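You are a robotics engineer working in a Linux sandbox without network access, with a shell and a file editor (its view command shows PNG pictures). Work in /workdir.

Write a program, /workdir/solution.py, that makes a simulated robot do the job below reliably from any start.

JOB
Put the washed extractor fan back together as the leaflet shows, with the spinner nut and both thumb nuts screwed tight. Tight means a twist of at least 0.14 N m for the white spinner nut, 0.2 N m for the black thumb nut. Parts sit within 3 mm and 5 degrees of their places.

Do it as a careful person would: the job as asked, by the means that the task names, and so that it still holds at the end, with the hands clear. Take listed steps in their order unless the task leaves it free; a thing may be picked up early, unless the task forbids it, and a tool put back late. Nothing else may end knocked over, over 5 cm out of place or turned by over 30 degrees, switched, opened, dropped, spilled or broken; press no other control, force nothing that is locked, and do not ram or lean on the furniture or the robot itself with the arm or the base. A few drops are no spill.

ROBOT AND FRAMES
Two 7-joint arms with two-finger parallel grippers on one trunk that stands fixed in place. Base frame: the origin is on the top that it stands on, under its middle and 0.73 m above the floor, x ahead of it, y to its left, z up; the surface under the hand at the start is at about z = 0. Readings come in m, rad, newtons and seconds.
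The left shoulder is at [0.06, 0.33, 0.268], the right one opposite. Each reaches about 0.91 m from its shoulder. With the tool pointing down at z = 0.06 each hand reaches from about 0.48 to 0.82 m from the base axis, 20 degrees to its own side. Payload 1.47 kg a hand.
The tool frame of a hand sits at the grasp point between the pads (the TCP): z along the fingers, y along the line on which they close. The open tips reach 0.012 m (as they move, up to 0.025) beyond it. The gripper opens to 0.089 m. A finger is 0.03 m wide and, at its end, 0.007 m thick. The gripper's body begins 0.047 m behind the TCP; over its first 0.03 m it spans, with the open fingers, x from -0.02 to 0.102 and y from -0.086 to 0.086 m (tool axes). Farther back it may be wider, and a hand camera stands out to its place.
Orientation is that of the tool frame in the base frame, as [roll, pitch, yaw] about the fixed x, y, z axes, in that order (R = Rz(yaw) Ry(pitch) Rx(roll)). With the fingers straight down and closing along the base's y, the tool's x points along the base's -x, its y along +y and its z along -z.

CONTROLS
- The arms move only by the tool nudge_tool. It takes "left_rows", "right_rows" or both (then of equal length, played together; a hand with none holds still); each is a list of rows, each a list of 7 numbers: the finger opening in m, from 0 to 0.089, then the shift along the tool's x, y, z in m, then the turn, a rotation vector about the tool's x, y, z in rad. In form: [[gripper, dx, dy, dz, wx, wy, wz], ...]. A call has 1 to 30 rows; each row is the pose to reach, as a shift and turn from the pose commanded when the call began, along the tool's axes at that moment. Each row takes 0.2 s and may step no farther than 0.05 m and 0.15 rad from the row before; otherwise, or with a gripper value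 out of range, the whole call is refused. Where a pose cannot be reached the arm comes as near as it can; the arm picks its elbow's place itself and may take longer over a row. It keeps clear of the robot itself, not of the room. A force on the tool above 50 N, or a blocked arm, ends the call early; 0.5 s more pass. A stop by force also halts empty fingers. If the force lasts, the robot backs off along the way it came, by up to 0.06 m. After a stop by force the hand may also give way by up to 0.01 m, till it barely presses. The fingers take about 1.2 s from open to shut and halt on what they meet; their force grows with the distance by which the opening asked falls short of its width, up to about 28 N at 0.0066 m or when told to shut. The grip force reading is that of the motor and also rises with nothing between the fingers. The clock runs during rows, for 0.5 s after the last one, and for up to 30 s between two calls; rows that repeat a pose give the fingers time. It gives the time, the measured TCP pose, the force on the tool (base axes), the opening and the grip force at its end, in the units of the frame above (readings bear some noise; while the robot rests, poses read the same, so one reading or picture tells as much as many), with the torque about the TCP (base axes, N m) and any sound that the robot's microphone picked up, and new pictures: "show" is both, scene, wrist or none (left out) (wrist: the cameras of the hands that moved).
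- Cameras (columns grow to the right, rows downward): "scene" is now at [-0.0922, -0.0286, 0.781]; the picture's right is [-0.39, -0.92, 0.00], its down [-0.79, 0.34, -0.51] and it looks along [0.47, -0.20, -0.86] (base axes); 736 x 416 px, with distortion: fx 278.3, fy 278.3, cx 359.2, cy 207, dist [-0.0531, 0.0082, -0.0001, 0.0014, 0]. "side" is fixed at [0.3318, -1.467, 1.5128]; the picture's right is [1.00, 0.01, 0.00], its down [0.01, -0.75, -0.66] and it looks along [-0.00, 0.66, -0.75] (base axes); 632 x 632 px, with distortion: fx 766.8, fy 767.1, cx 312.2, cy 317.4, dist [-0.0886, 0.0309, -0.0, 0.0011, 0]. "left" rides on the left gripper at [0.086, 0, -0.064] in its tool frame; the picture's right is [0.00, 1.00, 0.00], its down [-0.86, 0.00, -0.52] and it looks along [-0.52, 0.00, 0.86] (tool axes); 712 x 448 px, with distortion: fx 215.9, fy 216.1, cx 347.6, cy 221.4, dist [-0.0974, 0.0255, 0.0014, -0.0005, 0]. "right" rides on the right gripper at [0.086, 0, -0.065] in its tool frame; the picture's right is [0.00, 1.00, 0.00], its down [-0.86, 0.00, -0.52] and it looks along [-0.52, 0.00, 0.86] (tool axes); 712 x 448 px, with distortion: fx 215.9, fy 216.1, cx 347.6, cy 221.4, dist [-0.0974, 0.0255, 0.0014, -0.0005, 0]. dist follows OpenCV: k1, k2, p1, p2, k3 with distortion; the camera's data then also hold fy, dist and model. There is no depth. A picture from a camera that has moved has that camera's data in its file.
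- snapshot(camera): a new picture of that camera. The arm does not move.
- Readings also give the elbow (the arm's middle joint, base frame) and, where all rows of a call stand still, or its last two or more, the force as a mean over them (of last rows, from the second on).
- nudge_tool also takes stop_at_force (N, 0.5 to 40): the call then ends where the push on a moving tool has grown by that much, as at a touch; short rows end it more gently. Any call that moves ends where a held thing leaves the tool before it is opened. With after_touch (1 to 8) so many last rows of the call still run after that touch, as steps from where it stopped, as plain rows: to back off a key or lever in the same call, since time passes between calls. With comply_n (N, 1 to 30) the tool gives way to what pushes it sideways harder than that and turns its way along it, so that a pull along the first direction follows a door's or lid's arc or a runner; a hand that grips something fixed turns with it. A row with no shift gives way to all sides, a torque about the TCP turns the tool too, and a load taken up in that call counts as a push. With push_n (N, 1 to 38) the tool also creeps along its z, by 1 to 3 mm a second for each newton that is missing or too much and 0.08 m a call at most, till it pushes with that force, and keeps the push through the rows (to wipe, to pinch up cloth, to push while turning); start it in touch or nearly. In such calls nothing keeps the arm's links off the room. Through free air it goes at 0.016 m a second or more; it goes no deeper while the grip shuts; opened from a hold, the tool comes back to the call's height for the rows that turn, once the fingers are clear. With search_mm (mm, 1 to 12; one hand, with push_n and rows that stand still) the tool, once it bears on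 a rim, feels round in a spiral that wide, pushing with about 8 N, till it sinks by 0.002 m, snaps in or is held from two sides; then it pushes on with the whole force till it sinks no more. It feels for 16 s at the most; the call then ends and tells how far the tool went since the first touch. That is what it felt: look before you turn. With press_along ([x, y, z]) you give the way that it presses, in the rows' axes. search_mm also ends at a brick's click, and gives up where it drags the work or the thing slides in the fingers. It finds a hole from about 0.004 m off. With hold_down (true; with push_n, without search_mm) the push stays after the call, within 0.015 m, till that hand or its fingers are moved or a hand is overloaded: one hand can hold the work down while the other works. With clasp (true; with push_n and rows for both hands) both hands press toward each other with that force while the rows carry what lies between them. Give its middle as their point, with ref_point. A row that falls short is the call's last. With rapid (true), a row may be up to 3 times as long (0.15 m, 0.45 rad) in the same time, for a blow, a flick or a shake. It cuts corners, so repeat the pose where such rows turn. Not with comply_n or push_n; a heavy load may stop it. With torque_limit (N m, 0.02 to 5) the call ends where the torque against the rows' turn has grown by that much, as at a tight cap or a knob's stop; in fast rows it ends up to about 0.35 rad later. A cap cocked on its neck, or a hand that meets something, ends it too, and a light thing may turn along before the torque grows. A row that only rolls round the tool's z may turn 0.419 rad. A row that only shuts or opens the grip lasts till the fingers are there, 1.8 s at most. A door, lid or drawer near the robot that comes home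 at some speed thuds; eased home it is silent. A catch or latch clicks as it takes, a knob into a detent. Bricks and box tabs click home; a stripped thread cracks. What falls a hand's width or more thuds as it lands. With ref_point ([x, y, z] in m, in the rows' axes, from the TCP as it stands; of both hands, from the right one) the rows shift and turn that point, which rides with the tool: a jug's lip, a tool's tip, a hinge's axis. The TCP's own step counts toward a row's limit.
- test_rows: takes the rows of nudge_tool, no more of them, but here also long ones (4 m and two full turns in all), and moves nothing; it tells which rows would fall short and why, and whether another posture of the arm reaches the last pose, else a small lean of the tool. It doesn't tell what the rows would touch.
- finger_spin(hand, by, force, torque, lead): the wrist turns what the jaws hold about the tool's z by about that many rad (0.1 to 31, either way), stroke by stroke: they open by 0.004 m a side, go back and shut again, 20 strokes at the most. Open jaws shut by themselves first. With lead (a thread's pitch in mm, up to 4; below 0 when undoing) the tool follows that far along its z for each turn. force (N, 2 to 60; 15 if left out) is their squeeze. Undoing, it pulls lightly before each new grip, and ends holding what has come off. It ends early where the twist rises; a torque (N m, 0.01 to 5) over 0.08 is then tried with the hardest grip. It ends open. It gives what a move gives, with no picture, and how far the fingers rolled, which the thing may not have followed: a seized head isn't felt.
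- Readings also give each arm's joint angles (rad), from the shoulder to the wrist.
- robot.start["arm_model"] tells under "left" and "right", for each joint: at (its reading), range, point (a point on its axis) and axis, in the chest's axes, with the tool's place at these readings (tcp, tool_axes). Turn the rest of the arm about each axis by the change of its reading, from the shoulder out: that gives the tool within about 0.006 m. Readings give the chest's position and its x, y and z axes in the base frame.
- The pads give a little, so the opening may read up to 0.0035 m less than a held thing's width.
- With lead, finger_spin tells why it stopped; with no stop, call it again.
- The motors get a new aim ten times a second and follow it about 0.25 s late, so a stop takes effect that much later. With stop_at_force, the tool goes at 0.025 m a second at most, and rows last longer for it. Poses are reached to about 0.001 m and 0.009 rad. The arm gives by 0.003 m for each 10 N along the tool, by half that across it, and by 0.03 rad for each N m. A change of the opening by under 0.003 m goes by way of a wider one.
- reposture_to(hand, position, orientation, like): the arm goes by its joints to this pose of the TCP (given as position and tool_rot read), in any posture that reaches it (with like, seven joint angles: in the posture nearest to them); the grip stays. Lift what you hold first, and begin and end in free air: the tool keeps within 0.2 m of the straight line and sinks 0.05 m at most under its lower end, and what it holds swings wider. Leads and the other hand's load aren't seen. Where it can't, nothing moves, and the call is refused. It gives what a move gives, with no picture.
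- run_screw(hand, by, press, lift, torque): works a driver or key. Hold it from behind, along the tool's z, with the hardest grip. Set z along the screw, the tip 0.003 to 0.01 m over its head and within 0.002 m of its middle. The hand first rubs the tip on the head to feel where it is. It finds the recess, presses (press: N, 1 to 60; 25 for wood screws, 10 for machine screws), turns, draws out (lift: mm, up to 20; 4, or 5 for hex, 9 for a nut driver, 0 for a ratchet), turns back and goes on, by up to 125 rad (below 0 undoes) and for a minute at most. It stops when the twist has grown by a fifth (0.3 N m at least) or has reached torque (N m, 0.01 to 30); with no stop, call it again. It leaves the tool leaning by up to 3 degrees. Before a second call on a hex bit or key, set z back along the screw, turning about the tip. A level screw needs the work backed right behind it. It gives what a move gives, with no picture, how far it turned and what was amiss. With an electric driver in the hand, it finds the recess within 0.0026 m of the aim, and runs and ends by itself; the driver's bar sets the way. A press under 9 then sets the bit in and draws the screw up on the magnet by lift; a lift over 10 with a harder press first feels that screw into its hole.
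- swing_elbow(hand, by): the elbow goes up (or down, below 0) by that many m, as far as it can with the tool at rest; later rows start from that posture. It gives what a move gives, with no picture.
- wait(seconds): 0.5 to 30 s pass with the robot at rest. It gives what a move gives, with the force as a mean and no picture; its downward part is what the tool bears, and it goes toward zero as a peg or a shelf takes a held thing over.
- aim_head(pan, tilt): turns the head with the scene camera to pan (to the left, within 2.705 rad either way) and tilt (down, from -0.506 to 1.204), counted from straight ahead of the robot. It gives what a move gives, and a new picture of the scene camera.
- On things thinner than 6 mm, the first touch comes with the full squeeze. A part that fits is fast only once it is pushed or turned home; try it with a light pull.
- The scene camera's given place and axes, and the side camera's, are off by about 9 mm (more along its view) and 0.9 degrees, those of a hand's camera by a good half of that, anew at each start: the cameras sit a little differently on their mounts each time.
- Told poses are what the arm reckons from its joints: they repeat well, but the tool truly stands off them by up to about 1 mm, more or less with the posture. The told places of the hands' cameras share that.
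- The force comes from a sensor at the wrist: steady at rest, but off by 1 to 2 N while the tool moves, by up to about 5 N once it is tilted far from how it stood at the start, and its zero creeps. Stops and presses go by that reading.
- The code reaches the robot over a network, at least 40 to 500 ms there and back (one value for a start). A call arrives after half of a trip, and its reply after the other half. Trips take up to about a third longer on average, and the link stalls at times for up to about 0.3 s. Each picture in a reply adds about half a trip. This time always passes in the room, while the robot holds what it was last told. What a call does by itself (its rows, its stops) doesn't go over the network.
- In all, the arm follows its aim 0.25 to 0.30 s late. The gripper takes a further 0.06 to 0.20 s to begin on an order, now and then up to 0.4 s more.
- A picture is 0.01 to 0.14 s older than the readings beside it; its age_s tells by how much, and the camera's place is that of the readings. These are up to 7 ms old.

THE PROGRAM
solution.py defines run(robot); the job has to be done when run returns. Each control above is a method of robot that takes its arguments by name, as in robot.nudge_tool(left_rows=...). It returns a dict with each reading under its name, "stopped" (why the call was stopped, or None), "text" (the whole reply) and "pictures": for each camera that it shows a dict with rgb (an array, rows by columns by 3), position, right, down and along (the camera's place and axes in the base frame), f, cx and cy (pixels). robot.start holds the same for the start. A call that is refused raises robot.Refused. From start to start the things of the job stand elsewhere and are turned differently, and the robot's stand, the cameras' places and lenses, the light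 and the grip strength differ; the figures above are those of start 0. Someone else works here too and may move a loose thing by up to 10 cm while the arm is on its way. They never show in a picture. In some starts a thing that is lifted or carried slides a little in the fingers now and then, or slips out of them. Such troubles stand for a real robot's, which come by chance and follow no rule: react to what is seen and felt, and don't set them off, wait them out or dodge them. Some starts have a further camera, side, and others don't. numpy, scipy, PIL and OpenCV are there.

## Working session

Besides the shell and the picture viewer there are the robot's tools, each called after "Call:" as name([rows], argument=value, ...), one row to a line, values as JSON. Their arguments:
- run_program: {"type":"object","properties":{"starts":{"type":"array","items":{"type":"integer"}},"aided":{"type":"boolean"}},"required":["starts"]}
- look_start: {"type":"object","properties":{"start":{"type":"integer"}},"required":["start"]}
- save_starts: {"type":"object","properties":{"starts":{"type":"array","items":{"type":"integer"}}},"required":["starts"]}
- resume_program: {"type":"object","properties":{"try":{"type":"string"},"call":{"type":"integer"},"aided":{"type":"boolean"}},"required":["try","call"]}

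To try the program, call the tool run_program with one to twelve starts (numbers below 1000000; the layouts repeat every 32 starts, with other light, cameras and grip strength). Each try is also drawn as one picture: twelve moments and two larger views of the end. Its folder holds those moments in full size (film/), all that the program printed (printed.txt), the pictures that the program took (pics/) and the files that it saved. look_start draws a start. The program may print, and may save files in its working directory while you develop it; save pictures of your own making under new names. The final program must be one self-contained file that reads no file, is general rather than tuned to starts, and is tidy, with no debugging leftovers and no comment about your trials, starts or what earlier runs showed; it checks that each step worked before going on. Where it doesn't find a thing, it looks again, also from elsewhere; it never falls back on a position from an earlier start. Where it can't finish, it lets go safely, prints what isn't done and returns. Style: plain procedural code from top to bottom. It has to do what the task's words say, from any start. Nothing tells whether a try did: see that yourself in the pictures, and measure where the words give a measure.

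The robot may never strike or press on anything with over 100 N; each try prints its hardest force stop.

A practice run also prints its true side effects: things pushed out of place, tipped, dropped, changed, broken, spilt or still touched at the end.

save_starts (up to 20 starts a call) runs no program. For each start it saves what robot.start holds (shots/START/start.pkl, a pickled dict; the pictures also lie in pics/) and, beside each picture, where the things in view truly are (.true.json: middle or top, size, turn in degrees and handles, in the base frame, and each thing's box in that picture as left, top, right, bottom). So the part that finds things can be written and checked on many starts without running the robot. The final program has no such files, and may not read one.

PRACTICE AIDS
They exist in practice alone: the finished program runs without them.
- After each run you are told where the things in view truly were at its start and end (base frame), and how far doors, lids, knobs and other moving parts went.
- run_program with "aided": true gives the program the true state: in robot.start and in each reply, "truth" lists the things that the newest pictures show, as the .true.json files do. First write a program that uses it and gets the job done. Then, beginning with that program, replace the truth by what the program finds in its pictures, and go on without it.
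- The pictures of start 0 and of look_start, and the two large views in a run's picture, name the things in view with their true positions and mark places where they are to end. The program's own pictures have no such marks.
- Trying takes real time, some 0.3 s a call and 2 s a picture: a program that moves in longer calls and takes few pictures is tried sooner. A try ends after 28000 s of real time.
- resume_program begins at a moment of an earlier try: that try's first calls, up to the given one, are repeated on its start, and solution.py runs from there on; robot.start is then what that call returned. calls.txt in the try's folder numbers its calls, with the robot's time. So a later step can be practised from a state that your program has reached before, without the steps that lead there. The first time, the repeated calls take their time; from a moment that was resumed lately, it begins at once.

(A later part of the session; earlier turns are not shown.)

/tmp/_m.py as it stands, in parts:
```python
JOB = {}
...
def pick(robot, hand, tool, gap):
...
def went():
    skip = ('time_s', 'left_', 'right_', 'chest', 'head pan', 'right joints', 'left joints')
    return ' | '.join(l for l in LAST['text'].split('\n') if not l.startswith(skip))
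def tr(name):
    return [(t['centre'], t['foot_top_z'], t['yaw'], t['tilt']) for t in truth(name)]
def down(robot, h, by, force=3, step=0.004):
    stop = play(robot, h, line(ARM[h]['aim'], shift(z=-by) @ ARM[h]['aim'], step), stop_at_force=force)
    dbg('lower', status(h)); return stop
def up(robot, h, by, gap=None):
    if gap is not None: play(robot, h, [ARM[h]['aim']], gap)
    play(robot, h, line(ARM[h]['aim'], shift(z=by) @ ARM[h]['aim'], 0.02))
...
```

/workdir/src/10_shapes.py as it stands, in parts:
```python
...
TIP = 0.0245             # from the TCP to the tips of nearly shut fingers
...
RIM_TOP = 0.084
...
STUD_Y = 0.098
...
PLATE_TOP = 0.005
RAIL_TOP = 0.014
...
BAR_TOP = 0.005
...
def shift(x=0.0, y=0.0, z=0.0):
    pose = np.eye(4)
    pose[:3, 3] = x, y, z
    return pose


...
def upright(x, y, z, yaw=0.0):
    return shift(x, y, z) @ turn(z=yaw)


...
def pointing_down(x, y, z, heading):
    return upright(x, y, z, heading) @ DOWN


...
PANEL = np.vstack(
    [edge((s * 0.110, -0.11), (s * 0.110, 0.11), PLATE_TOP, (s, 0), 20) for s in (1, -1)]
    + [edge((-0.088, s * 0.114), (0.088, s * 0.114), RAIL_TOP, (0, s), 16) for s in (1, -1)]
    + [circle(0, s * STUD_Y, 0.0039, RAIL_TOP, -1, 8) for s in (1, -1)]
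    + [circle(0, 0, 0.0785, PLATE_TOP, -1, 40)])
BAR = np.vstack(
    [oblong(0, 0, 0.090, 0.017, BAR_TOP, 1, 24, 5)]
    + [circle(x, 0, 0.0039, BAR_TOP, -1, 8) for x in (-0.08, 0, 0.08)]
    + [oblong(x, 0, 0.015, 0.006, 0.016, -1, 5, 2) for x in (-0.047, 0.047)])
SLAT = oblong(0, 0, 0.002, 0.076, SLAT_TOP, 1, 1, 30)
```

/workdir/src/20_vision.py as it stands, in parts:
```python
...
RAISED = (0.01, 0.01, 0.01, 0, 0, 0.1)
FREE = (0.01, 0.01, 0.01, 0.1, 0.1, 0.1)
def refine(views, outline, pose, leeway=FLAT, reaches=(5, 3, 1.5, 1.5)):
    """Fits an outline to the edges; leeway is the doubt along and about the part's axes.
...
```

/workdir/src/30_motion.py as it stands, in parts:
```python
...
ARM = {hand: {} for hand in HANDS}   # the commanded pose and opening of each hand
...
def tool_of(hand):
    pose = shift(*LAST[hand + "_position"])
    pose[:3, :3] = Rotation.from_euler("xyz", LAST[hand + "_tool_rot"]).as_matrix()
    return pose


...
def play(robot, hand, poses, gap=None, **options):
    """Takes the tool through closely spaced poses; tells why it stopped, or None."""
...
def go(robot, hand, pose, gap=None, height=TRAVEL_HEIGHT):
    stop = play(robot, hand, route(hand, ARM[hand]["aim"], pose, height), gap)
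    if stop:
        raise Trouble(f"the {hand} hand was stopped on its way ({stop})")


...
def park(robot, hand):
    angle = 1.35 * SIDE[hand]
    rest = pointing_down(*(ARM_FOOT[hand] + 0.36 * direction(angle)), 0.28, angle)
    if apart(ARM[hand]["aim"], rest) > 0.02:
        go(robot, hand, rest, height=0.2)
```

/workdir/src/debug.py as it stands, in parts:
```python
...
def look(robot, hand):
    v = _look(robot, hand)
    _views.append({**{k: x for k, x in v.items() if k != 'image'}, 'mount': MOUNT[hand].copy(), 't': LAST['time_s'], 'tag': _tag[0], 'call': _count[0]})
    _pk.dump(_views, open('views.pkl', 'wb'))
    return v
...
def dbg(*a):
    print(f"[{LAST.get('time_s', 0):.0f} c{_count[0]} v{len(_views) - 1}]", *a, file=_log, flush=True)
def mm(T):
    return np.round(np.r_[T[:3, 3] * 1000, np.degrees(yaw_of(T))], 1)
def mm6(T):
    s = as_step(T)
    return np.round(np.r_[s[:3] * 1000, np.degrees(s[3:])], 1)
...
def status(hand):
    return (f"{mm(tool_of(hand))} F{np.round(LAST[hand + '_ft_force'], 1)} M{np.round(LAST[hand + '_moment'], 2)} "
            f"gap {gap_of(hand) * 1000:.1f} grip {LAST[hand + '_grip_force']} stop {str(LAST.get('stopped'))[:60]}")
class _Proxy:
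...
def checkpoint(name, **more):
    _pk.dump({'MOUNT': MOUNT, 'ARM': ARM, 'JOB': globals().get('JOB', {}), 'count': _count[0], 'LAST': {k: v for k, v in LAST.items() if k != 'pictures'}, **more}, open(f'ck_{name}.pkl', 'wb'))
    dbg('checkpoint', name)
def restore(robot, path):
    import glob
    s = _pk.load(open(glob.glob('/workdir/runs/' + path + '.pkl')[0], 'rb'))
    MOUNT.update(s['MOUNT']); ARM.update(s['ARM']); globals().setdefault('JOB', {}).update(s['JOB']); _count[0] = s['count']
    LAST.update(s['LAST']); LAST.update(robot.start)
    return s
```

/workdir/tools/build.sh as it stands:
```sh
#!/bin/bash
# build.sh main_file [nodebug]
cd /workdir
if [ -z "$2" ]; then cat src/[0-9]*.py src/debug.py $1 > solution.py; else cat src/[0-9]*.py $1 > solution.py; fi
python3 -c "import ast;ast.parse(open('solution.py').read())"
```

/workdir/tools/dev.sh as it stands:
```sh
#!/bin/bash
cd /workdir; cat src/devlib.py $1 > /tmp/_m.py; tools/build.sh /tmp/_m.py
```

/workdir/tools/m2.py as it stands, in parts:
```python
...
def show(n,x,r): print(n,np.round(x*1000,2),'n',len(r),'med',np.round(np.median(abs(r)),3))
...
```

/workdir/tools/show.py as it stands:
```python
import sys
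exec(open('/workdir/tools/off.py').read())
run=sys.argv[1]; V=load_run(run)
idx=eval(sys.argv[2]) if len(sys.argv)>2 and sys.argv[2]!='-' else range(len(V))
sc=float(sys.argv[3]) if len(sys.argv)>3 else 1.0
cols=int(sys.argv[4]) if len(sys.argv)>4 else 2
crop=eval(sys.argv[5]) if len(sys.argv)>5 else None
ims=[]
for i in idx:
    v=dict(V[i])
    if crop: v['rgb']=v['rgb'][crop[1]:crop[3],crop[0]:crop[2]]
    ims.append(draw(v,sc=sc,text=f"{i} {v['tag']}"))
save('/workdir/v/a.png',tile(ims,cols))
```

View /workdir/v/a.png

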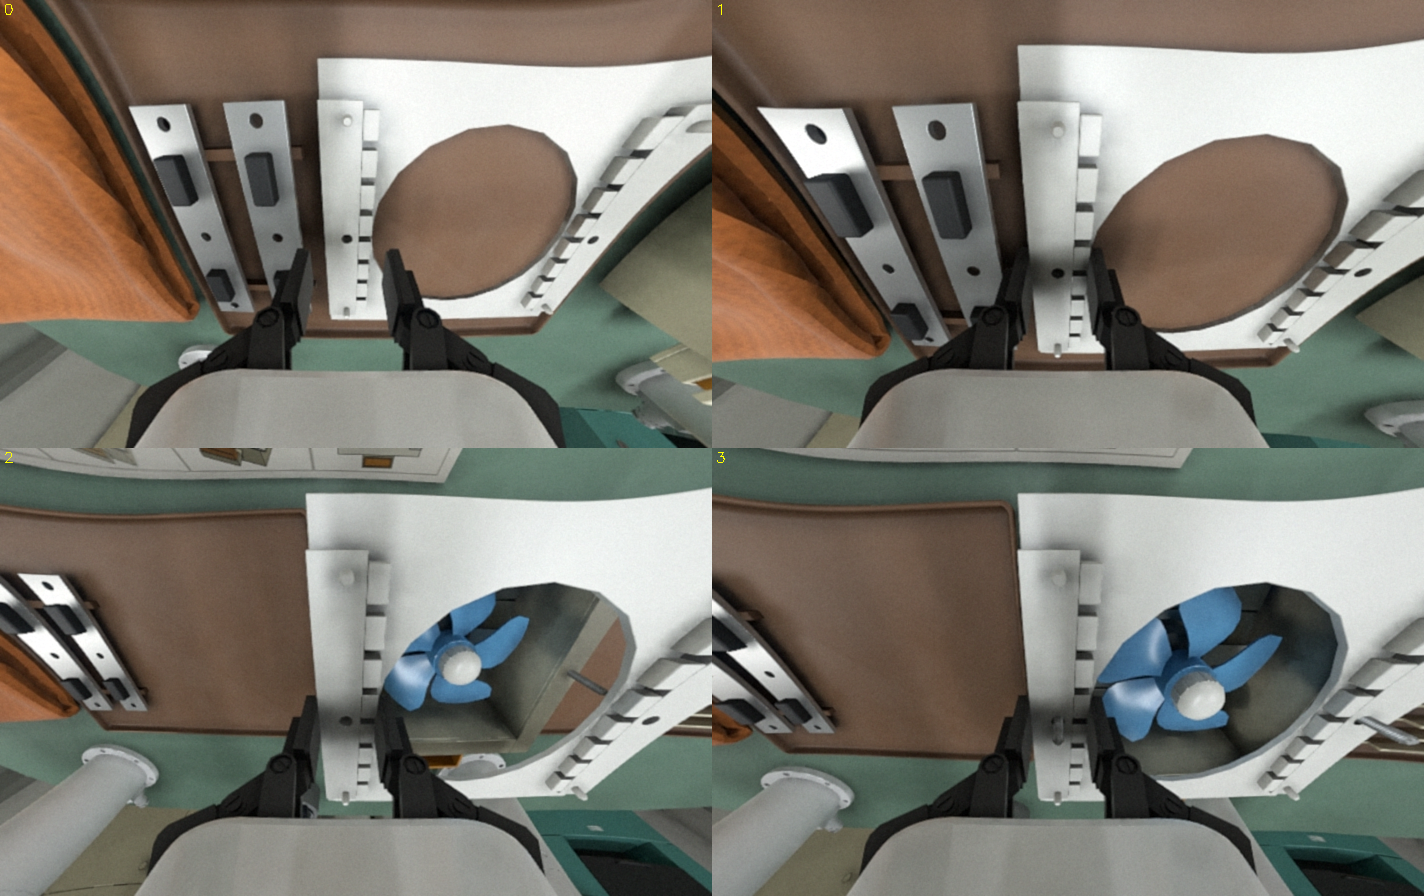

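```bash
cd /workdir && python3 tools/show.py 016_start3 - 1.4 2 '(110,0,600,400)'; grep -v "^left\|^chest\|^head\|joint\|elbow" runs/016_start3/calls_full.txt | tail -42
```

```text
right_moment: [0.02, 0.01, 0.01]
right_finger_gap: 0.014
right_grip_force: 0.1
## 122 snapshot {'camera': 'right'} 
 
## 123 nudge_tool {'right_rows': '4 rows, last [ 0.014   0.0001  0.0001  0.035   0.0004 -0.0005  0.0003]', 'stop_at_force': 5} 
 time_s: 370.5
right_position: [0.3343, -0.5873, 0.0406]
right_tool_rot: [3.14, -0.002, -1.578]
right_ft_force: [0.3, -0.3, 1.2]
right_moment: [0.02, 0.02, 0.01]
right_finger_gap: 0.014
right_grip_force: 0.0
stopped in row 4 (right hand): the force on the tool changed by as much as was asked; the commanded pose now lies on the row's line, as far along as the tool got
## 124 nudge_tool {'right_rows': '1 rows, last [ 0.  0. -0.  0. -0. -0.  0.]'} 
 time_s: 371.8
right_position: [0.3347, -0.5873, 0.0403]
right_tool_rot: [3.141, -0.002, -1.578]
right_ft_force: [0.2, -0.2, 0.0]
right_mean force: [0.09, -0.17, 0.25]
right_moment: [0.03, 0.0, 0.01]
right_finger_gap: 0.0038
right_grip_force: 25.9
## 125 snapshot {'camera': 'right'} 
 
## 126 nudge_tool {'right_rows': '3 rows, last [ 0.      0.0001  0.0001 -0.04    0.      0.      0.    ]'} 
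 time_s: 373.4
right_position: [0.3344, -0.5876, 0.0804]
right_tool_rot: [3.141, -0.003, -1.578]
right_ft_force: [0.0, -0.1, 0.0]
right_moment: [0.02, 0.0, 0.0]
right_finger_gap: 0.0
right_grip_force: 7.8
## 127 nudge_tool {'right_rows': '16 rows, last [ 0.     -0.388  -0.0578 -0.0564  0.0012 -0.0023  0.0009]'} 
 time_s: 374.4
right_position: [0.3347, -0.5882, 0.0824]
right_tool_rot: [-3.14, -0.003, -1.578]
right_ft_force: [0.0, -0.1, -0.2]
right_moment: [0.04, 0.01, 0.0]
right_finger_gap: 0.0
right_grip_force: 22.8
stopped in row 2 (right hand): the held thing left the tool; the commanded pose is now the measured one
```

View /workdir/v/a.png

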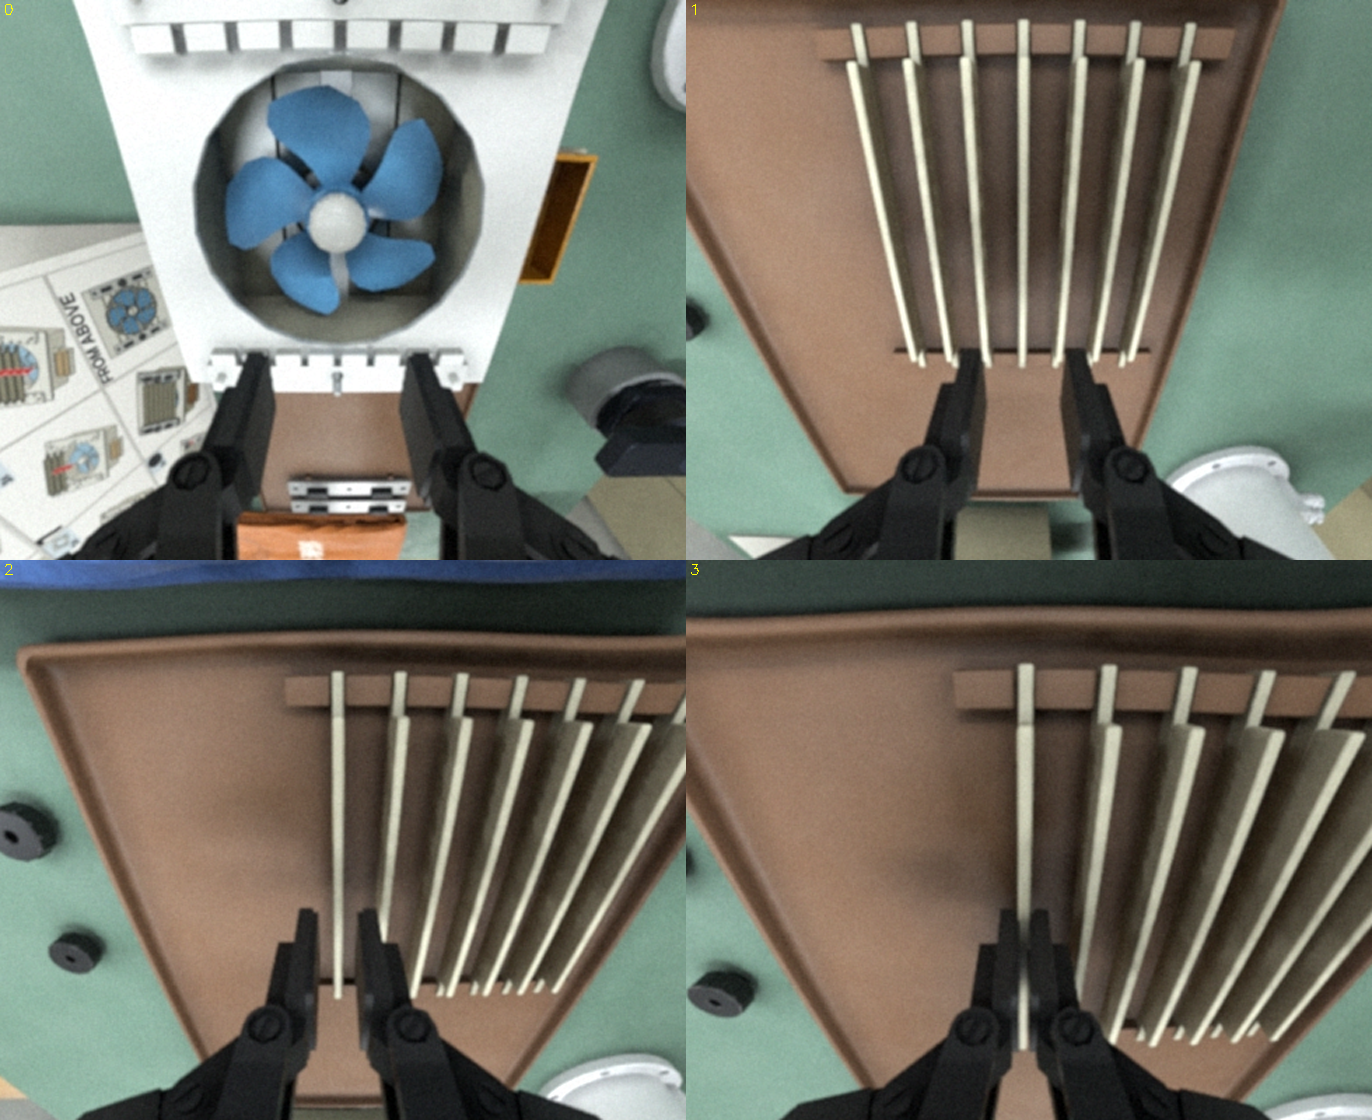

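```bash
cd /workdir && cat > src/dev2.py <<'E'
def run(robot):
    robot = _Proxy(robot)
    restore(robot, '016_start3/ck_slats_seen')
    h = 'right'; S = JOB['slats']
    hold = pointing_down(0, 0, 0.003 + TIP, -np.pi / 2)
    for gap, dx in ((0.014, 0.002), (0.010, 0), (0.018, 0.004)):
        go(robot, h, shift(dx, z=0.025) @ S[0] @ hold, gap, height=0.05)
        down(robot, h, 0.025, force=2); dbg(gap, dx, tr('slat')[-1])
    go(robot, h, shift(z=0.025) @ S[0] @ hold, 0.010, height=0.05)
    down(robot, h, 0.021, force=2)
    play(robot, h, [ARM[h]['aim']], 0.0); dbg('shut', status(h))
    checkpoint('slat_shut')
    for k in range(5):
        stop = play(robot, h, [shift(z=0.008) @ ARM[h]['aim']]); look(robot, h); dbg('up', status(h), tr('slat')[-1])
E
tools/dev.sh src/dev2.py
```

```text
(no output)
```

Call:
resume_program(try="016_start3", call=120, aided=true)

```text
start 3: the program ran to its end; ended at 388 s after 19 calls; force stops 0; side effects: xf slat6 is still touched; picture: runs/017_start3/film.png
truly, at the start (base frame, m): extractor fan frame middle [0.307, -0.2, 0.057], turned -90.0 degrees; black shaft collar middle [0.403, -0.37, 0.01], turned -90.0 degrees; blue propeller middle [0.266, -0.415, 0.017], turned -90.0 degrees; orange oil trap middle [0.404, -0.585, 0.019], turned -111.0 degrees; white front panel middle [0.308, 0.054, 0.015], turned -90.0 degrees; cream louvre slat middle [0.202, -0.59, 0.014], turned -90.0 degrees; cream louvre slat middle [0.224, -0.59, 0.014], turned -90.0 degrees; cream louvre slat middle [0.246, -0.59, 0.014], turned -90.0 degrees; cream louvre slat middle [0.268, -0.59, 0.014], turned -90.0 degrees; cream louvre slat middle [0.29, -0.59, 0.014], turned -90.0 degrees; cream louvre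 slat middle [0.312, -0.59, 0.014], turned -90.0 degrees; cream louvre slat middle [0.334, -0.59, 0.014], turned -90.0 degrees; silver clamp bar middle [0.308, 0.259, 0.02], turned -90.0 degrees; silver clamp bar middle [0.308, 0.203, 0.02], turned -90.0 degrees; white spinner nut middle [0.403, -0.425, 0.014], turned -90.0 degrees; black thumb nut middle [0.498, -0.537, 0.008], turned 79.0 degrees
truly, at the end (base frame, m): extractor fan frame middle [0.308, -0.2, 0.057], turned -90.0 degrees; blue propeller middle [0.332, -0.2, 0.053], turned -90.0 degrees; orange oil trap middle [0.196, -0.201, 0.059], turned 91.0 degrees; white front panel middle [0.328, -0.2, 0.095], turned -90.0 degrees; cream louvre slat middle [0.202, -0.59, 0.014], turned -90.0 degrees; cream louvre slat middle [0.224, -0.59, 0.014], turned -90.0 degrees; cream louvre slat middle [0.246, -0.59, 0.014], turned -90.0 degrees; cream louvre slat middle [0.268, -0.59, 0.014], turned -90.0 degrees; cream louvre slat middle [0.29, -0.59, 0.014], turned -90.0 degrees; cream louvre slat middle [0.312, -0.59, 0.014], turned -90.0 degrees; cream louvre slat middle [0.335, -0.591, 0.053], turned -90.0 degrees; silver clamp bar middle [0.308, 0.259, 0.02], turned -90.0 degrees; silver clamp bar middle [0.308, 0.203, 0.02], turned -90.0 degrees; white spinner nut middle [0.329, -0.2, 0.077], turned 2.0 degrees; black thumb nut middle [0.498, -0.537, 0.008], turned 79.0 degrees; black thumb nut middle [0.487, -0.619, 0.008], turned -153.0 degrees
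```

```bash
cd /workdir && cut -c1-330 runs/017_start3/log.txt; cat runs/017_start3/printed.txt
```

```text
[370 c122 v-1] lower [ 337.  -588.    31.9  -90.4] F[ 0.  -0.1 -0.1] M[ 0.02 -0.01  0.  ] gap 14.0 grip 0.0 stop None
[370 c122 v-1] 0.014 0.002 ([0.334, -0.59, 0.014], [0.004, 0.023], -90.0, 0)
[374 c124 v-1] lower [ 334.6 -587.5   31.3  -90.4] F[-0.1 -0.2  0. ] M[ 0.04 -0.01  0.01] gap 10.1 grip 0.1 stop None
[374 c124 v-1] 0.01 0 ([0.334, -0.59, 0.014], [0.004, 0.023], -90.0, 0)
[377 c126 v-1] lower [ 339.1 -588.    31.   -90.4] F[ 0.1 -0.2  0. ] M[0.03 0.01 0.  ] gap 17.8 grip 0.1 stop None
[377 c126 v-1] 0.018 0.004 ([0.334, -0.59, 0.014], [0.004, 0.023], -90.0, 0)
[380 c128 v-1] lower [ 335.  -587.6   35.9  -90.4] F[-0.1 -0.2 -0.1] M[ 0.03 -0.02  0.01] gap 10.1 grip 0.0 stop None
[382 c129 v-1] shut [ 334.8 -587.6   35.5  -90.4] F[-0.5 -0.1 -0.1] M[0.04 0.02 0.04] gap 3.8 grip 26.0 stop None
[382 c129 v-1] checkpoint slat_shut
[382 c131 v0] up [ 334.8 -587.5   43.5  -90.4] F[-0.1 -0.4 -0.2] M[ 0.08 -0.01  0.  ] gap 3.8 grip 25.2 stop None ([0.334, -0.591, 0.022], [0.012, 0.031], -90.0, 0)
[384 c133 v1] up [ 334.2 -587.5   51.   -90.4] F[ 0.1  0.  -0.4] M[ 0.02  0.02 -0.01] gap 3.8 grip 26.3 stop None ([0.334, -0.59, 0.029], [0.02, 0.039], -90.0, 0)
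[385 c135 v2] up [ 334.8 -587.8   59.3  -90.4] F[-0.3 -0.1 -0.4] M[ 0.03 -0.05  0.  ] gap 3.8 grip 25.4 stop None ([0.334, -0.591, 0.038], [0.028, 0.047], -90.0, 0)
[386 c137 v3] up [ 335.  -588.3   67.2  -90.5] F[ 0.2 -0.3 -0.3] M[0.06 0.02 0.  ] gap 3.8 grip 25.9 stop None ([0.335, -0.591, 0.045], [0.036, 0.055], -90.0, 0)
[387 c139 v4] up [ 335.  -588.1   75.5  -90.5] F[ 0.1 -0.1 -0.2] M[0.03 0.01 0.  ] gap 3.8 grip 25.3 stop None ([0.335, -0.591, 0.054], [0.044, 0.063], -90.0, 0)
```

```bash
cd /workdir && cat > src/dev2.py <<'E'
def run(robot):
    robot = _Proxy(robot)
    restore(robot, '017_start3/ck_slat_shut')
    h = 'right'; S = JOB['slats']; panel = JOB['panel']
    hold = pointing_down(0, 0.002, 0.007 + TIP, -np.pi / 2)
    up(robot, h, 0.04); dbg('up', status(h))
    for k in range(3):
        if k:
            S[k][1, 3] = -0.590; hold[1, 3] = 0
            pick(robot, h, S[k] @ hold, 0.010)
        aim = panel @ shift(0.066 - 0.022 * k, 0, PLATE_TOP)
        go(robot, h, shift(z=0.015) @ aim @ hold)
        v = look(robot, h); tool = tool_of(h); dbg('over', status(h), mm(aim), [t for t in tr('slat') if t[0][2] > 0.05])
        p, sh = refine([v], SLAT, tool @ np.linalg.inv(hold), FREE); dbg('in hand', mm6(hold @ np.linalg.inv(tool) @ p), sh)
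        p, sh = refine([v], PANEL, panel, RAISED); dbg('panel', mm(p), sh)
        checkpoint(f'slat_over{k}')
        down(robot, h, 0.018, force=2); look(robot, h); dbg([t for t in tr('slat') if t[0][2] > 0.05])
        checkpoint(f'slat_touch{k}')
        if tool_of(h)[2, 3] > (aim @ hold)[2, 3] + 0.003: break
        up(robot, h, 0.04, 0.010)
E
tools/dev.sh src/dev2.py
```

```text
(no output)
```

Call:
resume_program(try="017_start3", call=129, aided=true)

```text
start 3: the program ran to its end; ended at 389 s after 5 calls; force stops 0; side effects: xf slat6 is still touched; picture: runs/018_start3/film.png
truly, at the start (base frame, m): extractor fan frame middle [0.307, -0.2, 0.057], turned -90.0 degrees; black shaft collar middle [0.403, -0.37, 0.01], turned -90.0 degrees; blue propeller middle [0.266, -0.415, 0.017], turned -90.0 degrees; orange oil trap middle [0.404, -0.585, 0.019], turned -111.0 degrees; white front panel middle [0.308, 0.054, 0.015], turned -90.0 degrees; cream louvre slat middle [0.202, -0.59, 0.014], turned -90.0 degrees; cream louvre slat middle [0.224, -0.59, 0.014], turned -90.0 degrees; cream louvre slat middle [0.246, -0.59, 0.014], turned -90.0 degrees; cream louvre slat middle [0.268, -0.59, 0.014], turned -90.0 degrees; cream louvre slat middle [0.29, -0.59, 0.014], turned -90.0 degrees; cream louvre slat middle [0.312, -0.59, 0.014], turned -90.0 degrees; cream louvre slat middle [0.334, -0.59, 0.014], turned -90.0 degrees; silver clamp bar middle [0.308, 0.259, 0.02], turned -90.0 degrees; silver clamp bar middle [0.308, 0.203, 0.02], turned -90.0 degrees; white spinner nut middle [0.403, -0.425, 0.014], turned -90.0 degrees; black thumb nut middle [0.498, -0.537, 0.008], turned 79.0 degrees
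truly, at the end (base frame, m): extractor fan frame middle [0.308, -0.2, 0.057], turned -90.0 degrees; blue propeller middle [0.332, -0.2, 0.053], turned -90.0 degrees; orange oil trap middle [0.196, -0.201, 0.059], turned 91.0 degrees; white front panel middle [0.329, -0.2, 0.095], turned -90.0 degrees; cream louvre slat middle [0.224, -0.59, 0.014], turned -90.0 degrees; cream louvre slat middle [0.246, -0.59, 0.014], turned -90.0 degrees; cream louvre slat middle [0.268, -0.59, 0.014], turned -90.0 degrees; cream louvre slat middle [0.29, -0.59, 0.014], turned -90.0 degrees; cream louvre slat middle [0.312, -0.59, 0.014], turned -90.0 degrees; cream louvre slat middle [0.395, -0.2, 0.105], turned -90.0 degrees; silver clamp bar middle [0.308, 0.259, 0.02], turned -90.0 degrees; silver clamp bar middle [0.308, 0.203, 0.02], turned -90.0 degrees; white spinner nut middle [0.329, -0.2, 0.077], turned 2.0 degrees; black thumb nut middle [0.498, -0.537, 0.008], turned 79.0 degrees; black thumb nut middle [0.487, -0.619, 0.008], turned -153.0 degrees; extractor fan leaflet middle [0.569, 0.025, 0.133], turned -91.0 degrees
```

```bash
cd /workdir && cut -c1-330 runs/018_start3/log.txt; cat runs/018_start3/printed.txt; python3 tools/show.py 018_start3 '[0,1]' 2 1 '(0,0,712,400)'
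```

```text
[383 c130 v-1] up [ 334.3 -587.6   75.3  -90.5] F[ 0.1 -0.4 -0.2] M[0.07 0.01 0.  ] gap 3.8 grip 25.9 stop None
[387 c132 v0] over [ 395.  -197.1  136.8  -90.4] F[ 0.2 -0.2 -0.1] M[0.03 0.02 0.01] gap 3.8 grip 25.8 stop None [ 395.  -199.7   89.5   -0.5] [([0.395, -0.2, 0.115], [0.105, 0.125], -90.0, 0)]
[387 c132 v0] in hand [ 0.1 -5.9 22.4 47.8  0.3 -0.7] 0.45161290322580644
[387 c132 v0] panel [ 329.1 -198.8   84.5   -0.4] 0.6571428571428571
[387 c132 v0] checkpoint slat_over0
[389 c133 v0] lower [ 395.7 -197.5  126.9  -90.4] F[ 0.3 -0.2 -0.2] M[0.05 0.04 0.  ] gap 3.8 grip 26.0 stop stopped in row 5 (right hand): the force on the tool changed
[389 c134 v1] [([0.395, -0.2, 0.105], [0.095, 0.115], -90.0, 0)]
[389 c134 v1] checkpoint slat_touch0
```

View /workdir/v/a.png

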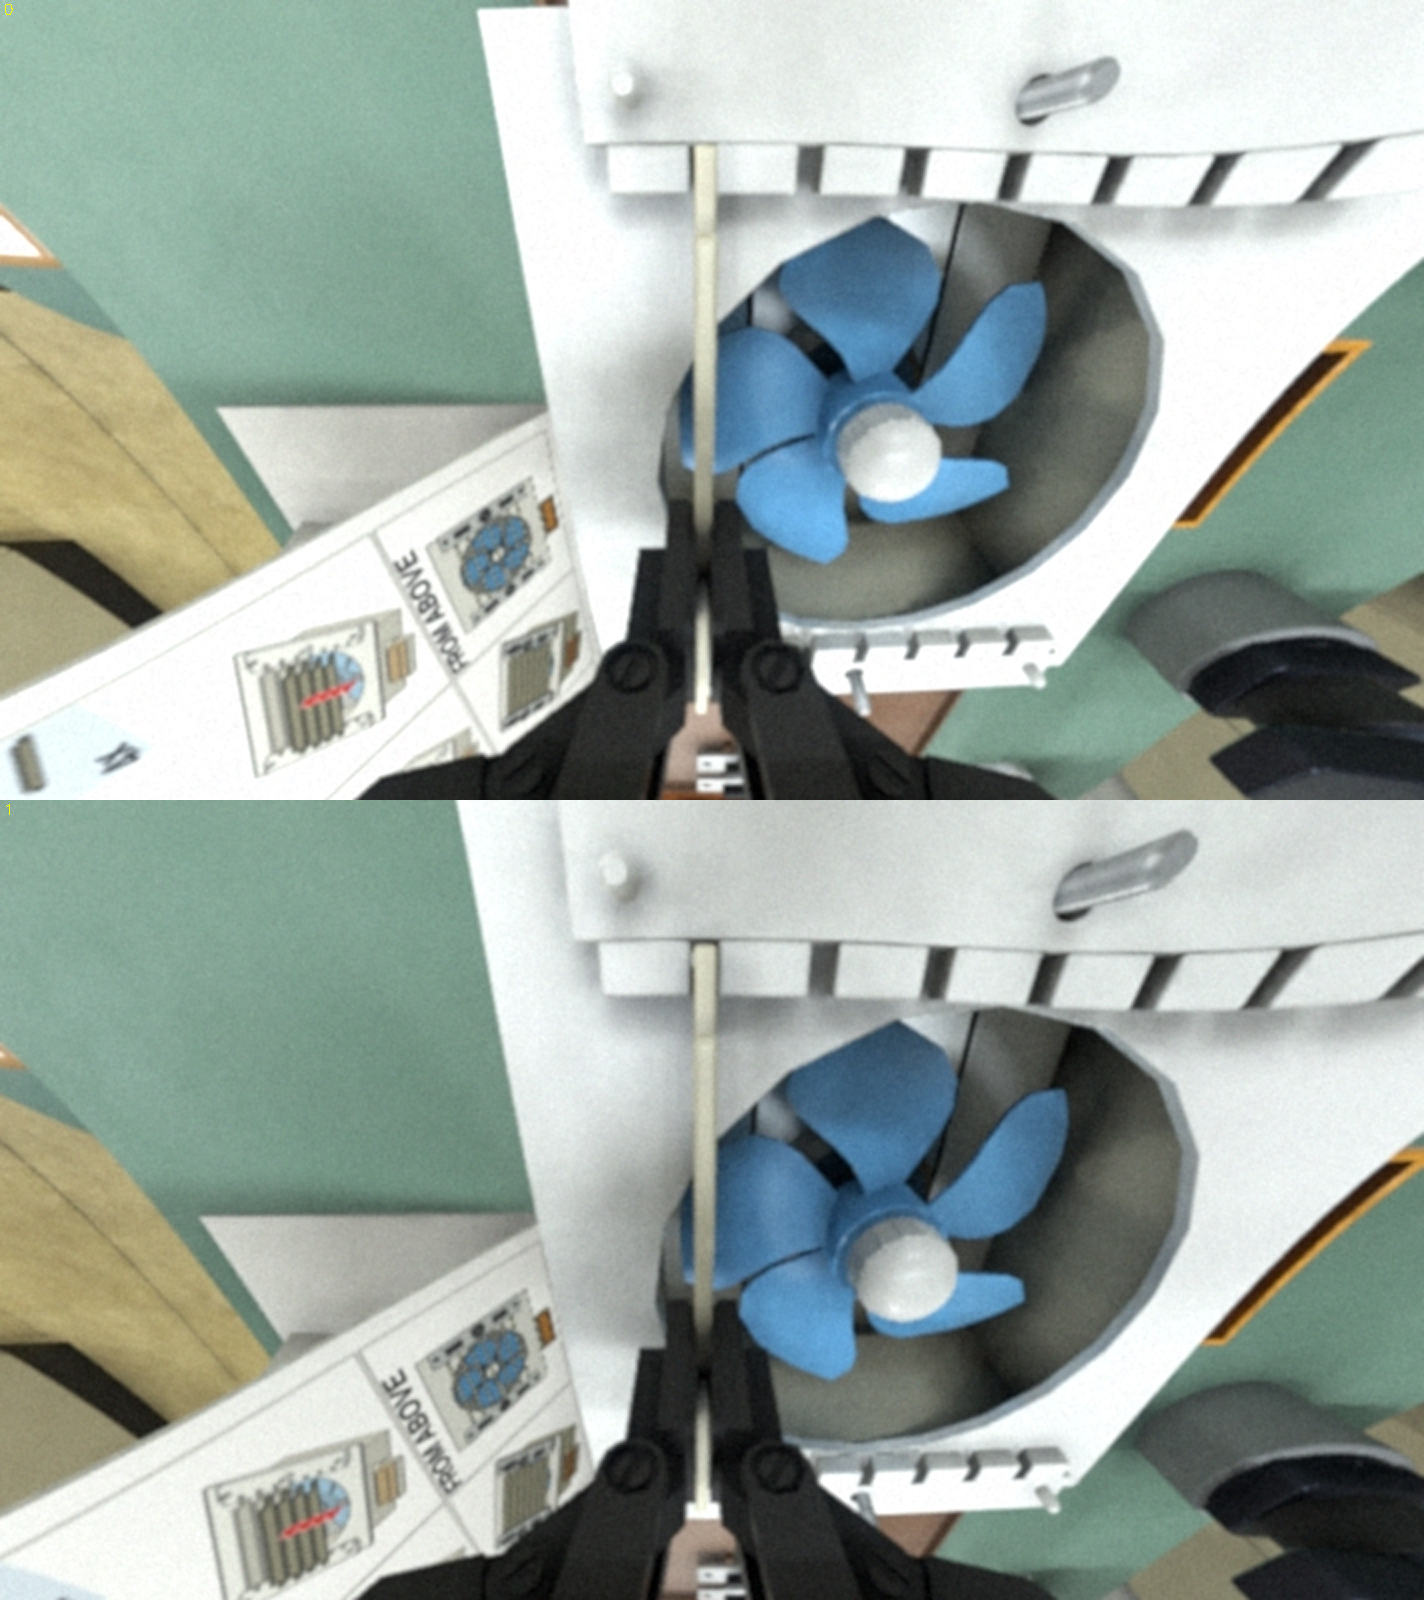

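```bash
cd /workdir && cat > src/dev2.py <<'E'
def run(robot):
    robot = _Proxy(robot)
    restore(robot, '018_start3/ck_slat_touch0')
    h = 'right'; S = JOB['slats']; panel = JOB['panel']
    hold = pointing_down(0, 0.002, 0.007 + TIP, -np.pi / 2)
    aim = panel @ shift(0.066, 0, PLATE_TOP)
    def S_(): return [t for t in tr('slat') if t[0][2] > 0.05]
    def attempt():
        stop = play(robot, h, [ARM[h]['aim']] * 3, push_n=4, search_mm=2)
        ARM[h]['aim'] = tool_of(h)
        dbg('search', status(h), went()[:130]); look(robot, h); dbg(S_(), tr('panel')[:1])
    attempt()
    for dx, dy, dw in ((0, 0, 0), (-0.5, 0, 0), (-1, 0, 0), (0.5, 0, 0), (0, 1, 0), (0, -1, 0), (0, 2, 0), (0, -2, 0), (0, 0, 8), (0, 0, -8)):
        up(robot, h, 0.012)
        t = aim @ upright(dx / 1000, dy / 1000, 0, dw / 1000) @ hold
        play(robot, h, [shift(z=0.012) @ t] * 2)
        dbg('try', dx, dy, dw); down(robot, h, 0.014, force=2, step=0.003)
        if tool_of(h)[2, 3] > t[2, 3] + 0.003: attempt()
E
tools/dev.sh src/dev2.py
```

```text
(no output)
```

Call:
resume_program(try="018_start3", call=134, aided=true)

```text
start 3: the program ran to its end; ended at 477 s after 46 calls; force stops 0; side effects: xf slat6 is still touched; picture: runs/019_start3/film.png
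truly, at the start (base frame, m): extractor fan frame middle [0.307, -0.2, 0.057], turned -90.0 degrees; black shaft collar middle [0.403, -0.37, 0.01], turned -90.0 degrees; blue propeller middle [0.266, -0.415, 0.017], turned -90.0 degrees; orange oil trap middle [0.404, -0.585, 0.019], turned -111.0 degrees; white front panel middle [0.308, 0.054, 0.015], turned -90.0 degrees; cream louvre slat middle [0.202, -0.59, 0.014], turned -90.0 degrees; cream louvre slat middle [0.224, -0.59, 0.014], turned -90.0 degrees; cream louvre slat middle [0.246, -0.59, 0.014], turned -90.0 degrees; cream louvre slat middle [0.268, -0.59, 0.014], turned -90.0 degrees; cream louvre slat middle [0.29, -0.59, 0.014], turned -90.0 degrees; cream louvre slat middle [0.312, -0.59, 0.014], turned -90.0 degrees; cream louvre slat middle [0.334, -0.59, 0.014], turned -90.0 degrees; silver clamp bar middle [0.308, 0.259, 0.02], turned -90.0 degrees; silver clamp bar middle [0.308, 0.203, 0.02], turned -90.0 degrees; white spinner nut middle [0.403, -0.425, 0.014], turned -90.0 degrees; black thumb nut middle [0.498, -0.537, 0.008], turned 79.0 degrees
truly, at the end (base frame, m): extractor fan frame middle [0.308, -0.2, 0.057], turned -90.0 degrees; blue propeller middle [0.332, -0.2, 0.053], turned -90.0 degrees; orange oil trap middle [0.196, -0.201, 0.059], turned 91.0 degrees; white front panel middle [0.33, -0.201, 0.095], turned -90.0 degrees; cream louvre slat middle [0.246, -0.59, 0.014], turned -90.0 degrees; cream louvre slat middle [0.268, -0.59, 0.014], turned -90.0 degrees; cream louvre slat middle [0.29, -0.59, 0.014], turned -90.0 degrees; cream louvre slat middle [0.312, -0.59, 0.014], turned -90.0 degrees; cream louvre slat middle [0.396, -0.201, 0.099], turned -90.0 degrees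; silver clamp bar middle [0.308, 0.259, 0.02], turned -90.0 degrees; silver clamp bar middle [0.308, 0.203, 0.02], turned -90.0 degrees; white spinner nut middle [0.329, -0.2, 0.077], turned 2.0 degrees; black thumb nut middle [0.498, -0.537, 0.008], turned 79.0 degrees; black thumb nut middle [0.487, -0.619, 0.008], turned -153.0 degrees; extractor fan leaflet middle [0.569, 0.025, 0.133], turned -91.0 degrees; brown panel tray middle [0.308, 0.11, 0.007], turned -90.0 degrees
```

```bash
cd /workdir && cut -c1-330 runs/019_start3/log.txt | sed 's/stop stopped in row/stop/; s/(right hand)//g; s/the right tool went since the first touch//; s/| stopped.*//'; cat runs/019_start3/printed.txt
```

```text
[407 c135 v-1] search [ 394.  -196.2  120.3  -89.6] F[ 0.2 -1.   3.6] M[-0.25 -0.03 -0.1 ] gap 3.8 grip 25.5 stop None : [-0.0019, 0.0015, -0.0001]
[407 c136 v0] [([0.394, -0.199, 0.099], [0.089, 0.108], -90.0, 0)] [([0.328, -0.2, 0.095], [0.084, 0.107], -90.0, 0)]
[410 c138 v0] try 0 0 0
[411 c139 v0] lower [ 394.8 -197.7  128.3  -90.1] F[-0.1  0.  -0.2] M[ 0.02 -0.01  0.01] gap 3.8 grip 25.7 stop 3 : the force on the tool changed
[414 c140 v0] search [ 394.7 -198.2  120.3  -89.8] F[-0.3 -0.1  0.6] M[ 0.04 -0.02  0.  ] gap 3.8 grip 25.3 stop 3 : it sank and bears again, or i : [-0.0008, -0.0005, -0.0076] 
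[414 c141 v1] [([0.395, -0.201, 0.099], [0.089, 0.108], -90.0, 0)] [([0.328, -0.2, 0.095], [0.084, 0.107], -90.0, 0)]
[417 c143 v1] try -0.5 0 0
[418 c144 v1] lower [ 395.1 -197.4  127.8  -90.3] F[ 0.   0.  -0.2] M[0.02 0.   0.01] gap 3.8 grip 25.5 stop 4 : the force on the tool changed
[421 c145 v1] search [ 395.6 -197.4  120.3  -90.3] F[ 0.1 -0.1  0.7] M[-0.02  0.03  0.  ] gap 3.8 grip 25.7 stop 3 : it sank and bears again, or i : [0.0002, -0.0002, -0.0073] 
[421 c146 v2] [([0.396, -0.2, 0.099], [0.089, 0.108], -90.0, 0)] [([0.329, -0.2, 0.095], [0.084, 0.107], -90.0, 0)]
[423 c148 v2] try -1 0 0
[425 c149 v2] lower [ 394.5 -197.5  120.2  -90.3] F[ 0.  -0.3  0.7] M[-0.07  0.02  0.  ] gap 3.8 grip 25.7 stop 5 : the force on the tool changed
[427 c151 v2] try 0.5 0 0
[429 c152 v2] lower [ 396.1 -197.8  128.8  -90.8] F[ 0.  -0.2  0.2] M[0.07 0.04 0.02] gap 3.8 grip 25.6 stop 4 : the force on the tool changed
[432 c153 v2] search [ 395.6 -196.6  120.3  -90.1] F[-0.2 -0.1  0.3] M[0.02 0.   0.01] gap 3.8 grip 25.8 stop 3 : it sank and bears again, or i : [0.0004, 0.0003, -0.0069] 
[432 c154 v3] [([0.396, -0.199, 0.099], [0.089, 0.108], -90.0, 0)] [([0.329, -0.2, 0.095], [0.084, 0.107], -90.0, 0)]
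[435 c156 v3] try 0 1 0
[436 c157 v3] lower [ 395.6 -195.8  127.6  -90.6] F[ 0.1 -0.3 -0.3] M[0.02 0.02 0.  ] gap 3.8 grip 26.1 stop 4 : the force on the tool changed
[443 c158 v3] search [ 393.2 -198.2  120.4  -89.8] F[ 2.1  0.7 -0.1] M[ 0.02 -0.04  0.03] gap 3.8 grip 26.0 stop 3 : it sank and bears again, or i : [-0.0024, -0.0014, 0.0] 
[443 c159 v4] [([0.393, -0.201, 0.099], [0.089, 0.108], -90.0, 1)] [([0.328, -0.201, 0.095], [0.084, 0.107], -90.0, 0)]
[446 c161 v4] try 0 -1 0
[447 c162 v4] lower [ 395.6 -198.8  128.3  -90.3] F[0.3 0.  0.3] M[0.05 0.03 0.01] gap 3.8 grip 26.2 stop 4 : the force on the tool changed
[451 c163 v4] search [ 394.8 -199.8  120.2  -89.8] F[ 0.2 -0.2  0.2] M[ 0.06  0.02 -0.01] gap 3.8 grip 25.2 stop 3 : it sank and bears again, or i : [-0.0008, -0.0012, -0.0078] 
[451 c164 v5] [([0.395, -0.203, 0.099], [0.089, 0.108], -90.0, 0)] [([0.328, -0.201, 0.095], [0.084, 0.107], -90.0, 0)]
[454 c166 v5] try 0 2 0
[455 c167 v5] lower [ 395.4 -195.3  128.7  -90.3] F[-0.1 -0.1  0.2] M[0.08 0.01 0.02] gap 3.8 grip 25.8 stop 4 : the force on the tool changed
[462 c168 v5] search [ 396.2 -197.1  120.   -90.3] F[ 0.  -0.1 -0.2] M[0.04 0.01 0.  ] gap 3.8 grip 25.6 stop 3 : it sank and bears again, or i : [0.0, -0.0021, -0.008] 
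[462 c169 v6] [([0.396, -0.2, 0.099], [0.089, 0.108], -90.0, 0)] [([0.33, -0.201, 0.095], [0.084, 0.107], -90.0, 0)]
[464 c171 v6] try 0 -2 0
[466 c172 v6] lower [ 394.8 -199.5  120.3  -90.3] F[ 0.  -0.2  0.4] M[0.14 0.05 0.02] gap 3.8 grip 25.7 stop 5 : the force on the tool changed
[468 c174 v6] try 0 0 8
[470 c175 v6] lower [ 395.6 -198.   120.8  -90.3] F[ 0.3 -0.3  0.7] M[-0.05  0.03  0.01] gap 3.8 grip 25.5 stop 5 : the force on the tool changed
[472 c177 v6] try 0 0 -8
[474 c178 v6] lower [ 395.2 -197.7  127.4  -90.8] F[ 0.2  0.  -0.3] M[0.02 0.05 0.  ] gap 3.8 grip 26.0 stop 4 : the force on the tool changed
[477 c179 v6] search [ 396.3 -197.7  120.2  -90.2] F[-0.1 -0.1  0.1] M[0.06 0.01 0.01] gap 3.8 grip 26.1 stop 3 : it sank and bears again, or i : [0.0003, -0.0004, -0.0063] 
[477 c180 v7] [([0.396, -0.201, 0.099], [0.089, 0.108], -90.0, 0)] [([0.33, -0.201, 0.095], [0.084, 0.107], -90.0, 0)]
```

```bash
cd /workdir
cat > src/dev2.py <<'E'
def run(robot):
    robot = _Proxy(robot)
    restore(robot, '018_start3/ck_slat_touch0')
    h = 'right'; S = JOB['slats']; panel = JOB['panel']
    hold = pointing_down(0, 0.002, 0.007 + TIP, -np.pi / 2)
    def S_(): return [t for t in tr('slat') if t[0][2] > 0.05]
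    for k in range(7):
        aim = panel @ shift(0.066 - 0.022 * k, 0, PLATE_TOP)
        if k:
            S[k][1, 3] = -0.5897; hold[1, 3] = 0
            go(robot, h, shift(z=0.02) @ S[k] @ hold, 0.010)
            down(robot, h, 0.02)
            play(robot, h, [ARM[h]['aim']], 0.0)
            go(robot, h, shift(z=0.013) @ aim @ hold, height=0.15); dbg('over', status(h))
            down(robot, h, 0.016, force=2)
        seat = (aim @ hold)[2, 3]
        if tool_of(h)[2, 3] > seat + 0.003:
            play(robot, h, [ARM[h]['aim']] * 5, push_n=3); ARM[h]['aim'] = tool_of(h); dbg('push', status(h), went()[:100])
        if tool_of(h)[2, 3] > seat + 0.003:
            play(robot, h, [ARM[h]['aim']] * 3, push_n=4, search_mm=2); ARM[h]['aim'] = tool_of(h); dbg('search', status(h), went()[:80])
        up(robot, h, 0.04, 0.010)
    look(robot, h); dbg(S_(), tr('panel'))
    park(robot, h)
    checkpoint('slats_done')
    h = 'left'; rim = JOB['rim_left']
    hold = pointing_down(0.047, 0, BAR_TOP + 0.001 + TIP, 0)
    hold = pointing_down(-0.047, 0, BAR_TOP + 0.001 + TIP, 0)
    pick(robot, h, upright(0.3073, 0.203, 0.012) @ hold, 0.024)
    seat = rim @ shift(0, -STUD_Y, RIM_TOP + RAIL_TOP)
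    go(robot, h, shift(z=0.026) @ seat @ hold)
    v = look(robot, h); tool = tool_of(h); dbg('over', status(h), tr('bar'))
    p, sh = refine([v], BAR, tool @ np.linalg.inv(hold), FREE); dbg('in hand', mm6(hold @ np.linalg.inv(tool) @ p), sh)
    p, sh = refine([v], PANEL, rim @ shift(z=RIM_TOP), RAISED); dbg('panel', mm(p), sh)
    checkpoint('bar_over')
    down(robot, h, 0.03, force=2); look(robot, h); dbg(tr('bar'))
    checkpoint('bar_touch')
E
tools/dev.sh src/dev2.py
```

```text
(no output)
```

Call:
resume_program(try="018_start3", call=134, aided=true)

```text
start 3: the program crashed; ended at 419 s after 14 calls; force stops 0; side effects: none; picture: runs/020_start3/film.png
truly, at the start (base frame, m): extractor fan frame middle [0.307, -0.2, 0.057], turned -90.0 degrees; black shaft collar middle [0.403, -0.37, 0.01], turned -90.0 degrees; blue propeller middle [0.266, -0.415, 0.017], turned -90.0 degrees; orange oil trap middle [0.404, -0.585, 0.019], turned -111.0 degrees; white front panel middle [0.308, 0.054, 0.015], turned -90.0 degrees; cream louvre slat middle [0.202, -0.59, 0.014], turned -90.0 degrees; cream louvre slat middle [0.224, -0.59, 0.014], turned -90.0 degrees; cream louvre slat middle [0.246, -0.59, 0.014], turned -90.0 degrees; cream louvre slat middle [0.268, -0.59, 0.014], turned -90.0 degrees; cream louvre slat middle [0.29, -0.59, 0.014], turned -90.0 degrees; cream louvre slat middle [0.312, -0.59, 0.014], turned -90.0 degrees; cream louvre slat middle [0.334, -0.59, 0.014], turned -90.0 degrees; silver clamp bar middle [0.308, 0.259, 0.02], turned -90.0 degrees; silver clamp bar middle [0.308, 0.203, 0.02], turned -90.0 degrees; white spinner nut middle [0.403, -0.425, 0.014], turned -90.0 degrees; black thumb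 nut middle [0.498, -0.537, 0.008], turned 79.0 degrees
truly, at the end (base frame, m): extractor fan frame middle [0.308, -0.2, 0.057], turned -90.0 degrees; blue propeller middle [0.332, -0.2, 0.053], turned -90.0 degrees; orange oil trap middle [0.196, -0.201, 0.059], turned 91.0 degrees; white front panel middle [0.329, -0.2, 0.095], turned -90.0 degrees; cream louvre slat middle [0.202, -0.59, 0.014], turned -90.0 degrees; cream louvre slat middle [0.224, -0.59, 0.014], turned -90.0 degrees; cream louvre slat middle [0.246, -0.59, 0.014], turned -90.0 degrees; cream louvre slat middle [0.267, -0.59, 0.014], turned -90.0 degrees; cream louvre slat middle [0.28, -0.592, 0.012], turned -91.0 degrees; cream louvre slat middle [0.373, -0.2, 0.099], turned -90.0 degrees; cream louvre slat middle [0.395, -0.201, 0.099], turned -90.0 degrees; silver clamp bar middle [0.308, 0.259, 0.02], turned -90.0 degrees; silver clamp bar middle [0.308, 0.203, 0.02], turned -90.0 degrees; white spinner nut middle [0.329, -0.2, 0.077], turned 2.0 degrees; black thumb nut middle [0.498, -0.537, 0.008], turned 79.0 degrees; black thumb nut middle [0.487, -0.619, 0.008], turned -153.0 degrees
Traceback (most recent call last):
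  File "solution.py", line 567, in run
    go(robot, h, shift(z=0.013) @ aim @ hold, height=0.15); dbg('over', status(h))
    ~~^^^^^^^^^^^^^^^^^^^^^^^^^^^^^^^^^^^^^^^^^^^^^^^^^^^^
  File "solution.py", line 426, in go
    raise Trouble(f"the {hand} hand was stopped on its way ({stop})")
<run_path>.Trouble: the right hand was stopped on its way (stopped in row 8 (right hand): the held thing left the tool; the commanded pose is now the measured one)
```

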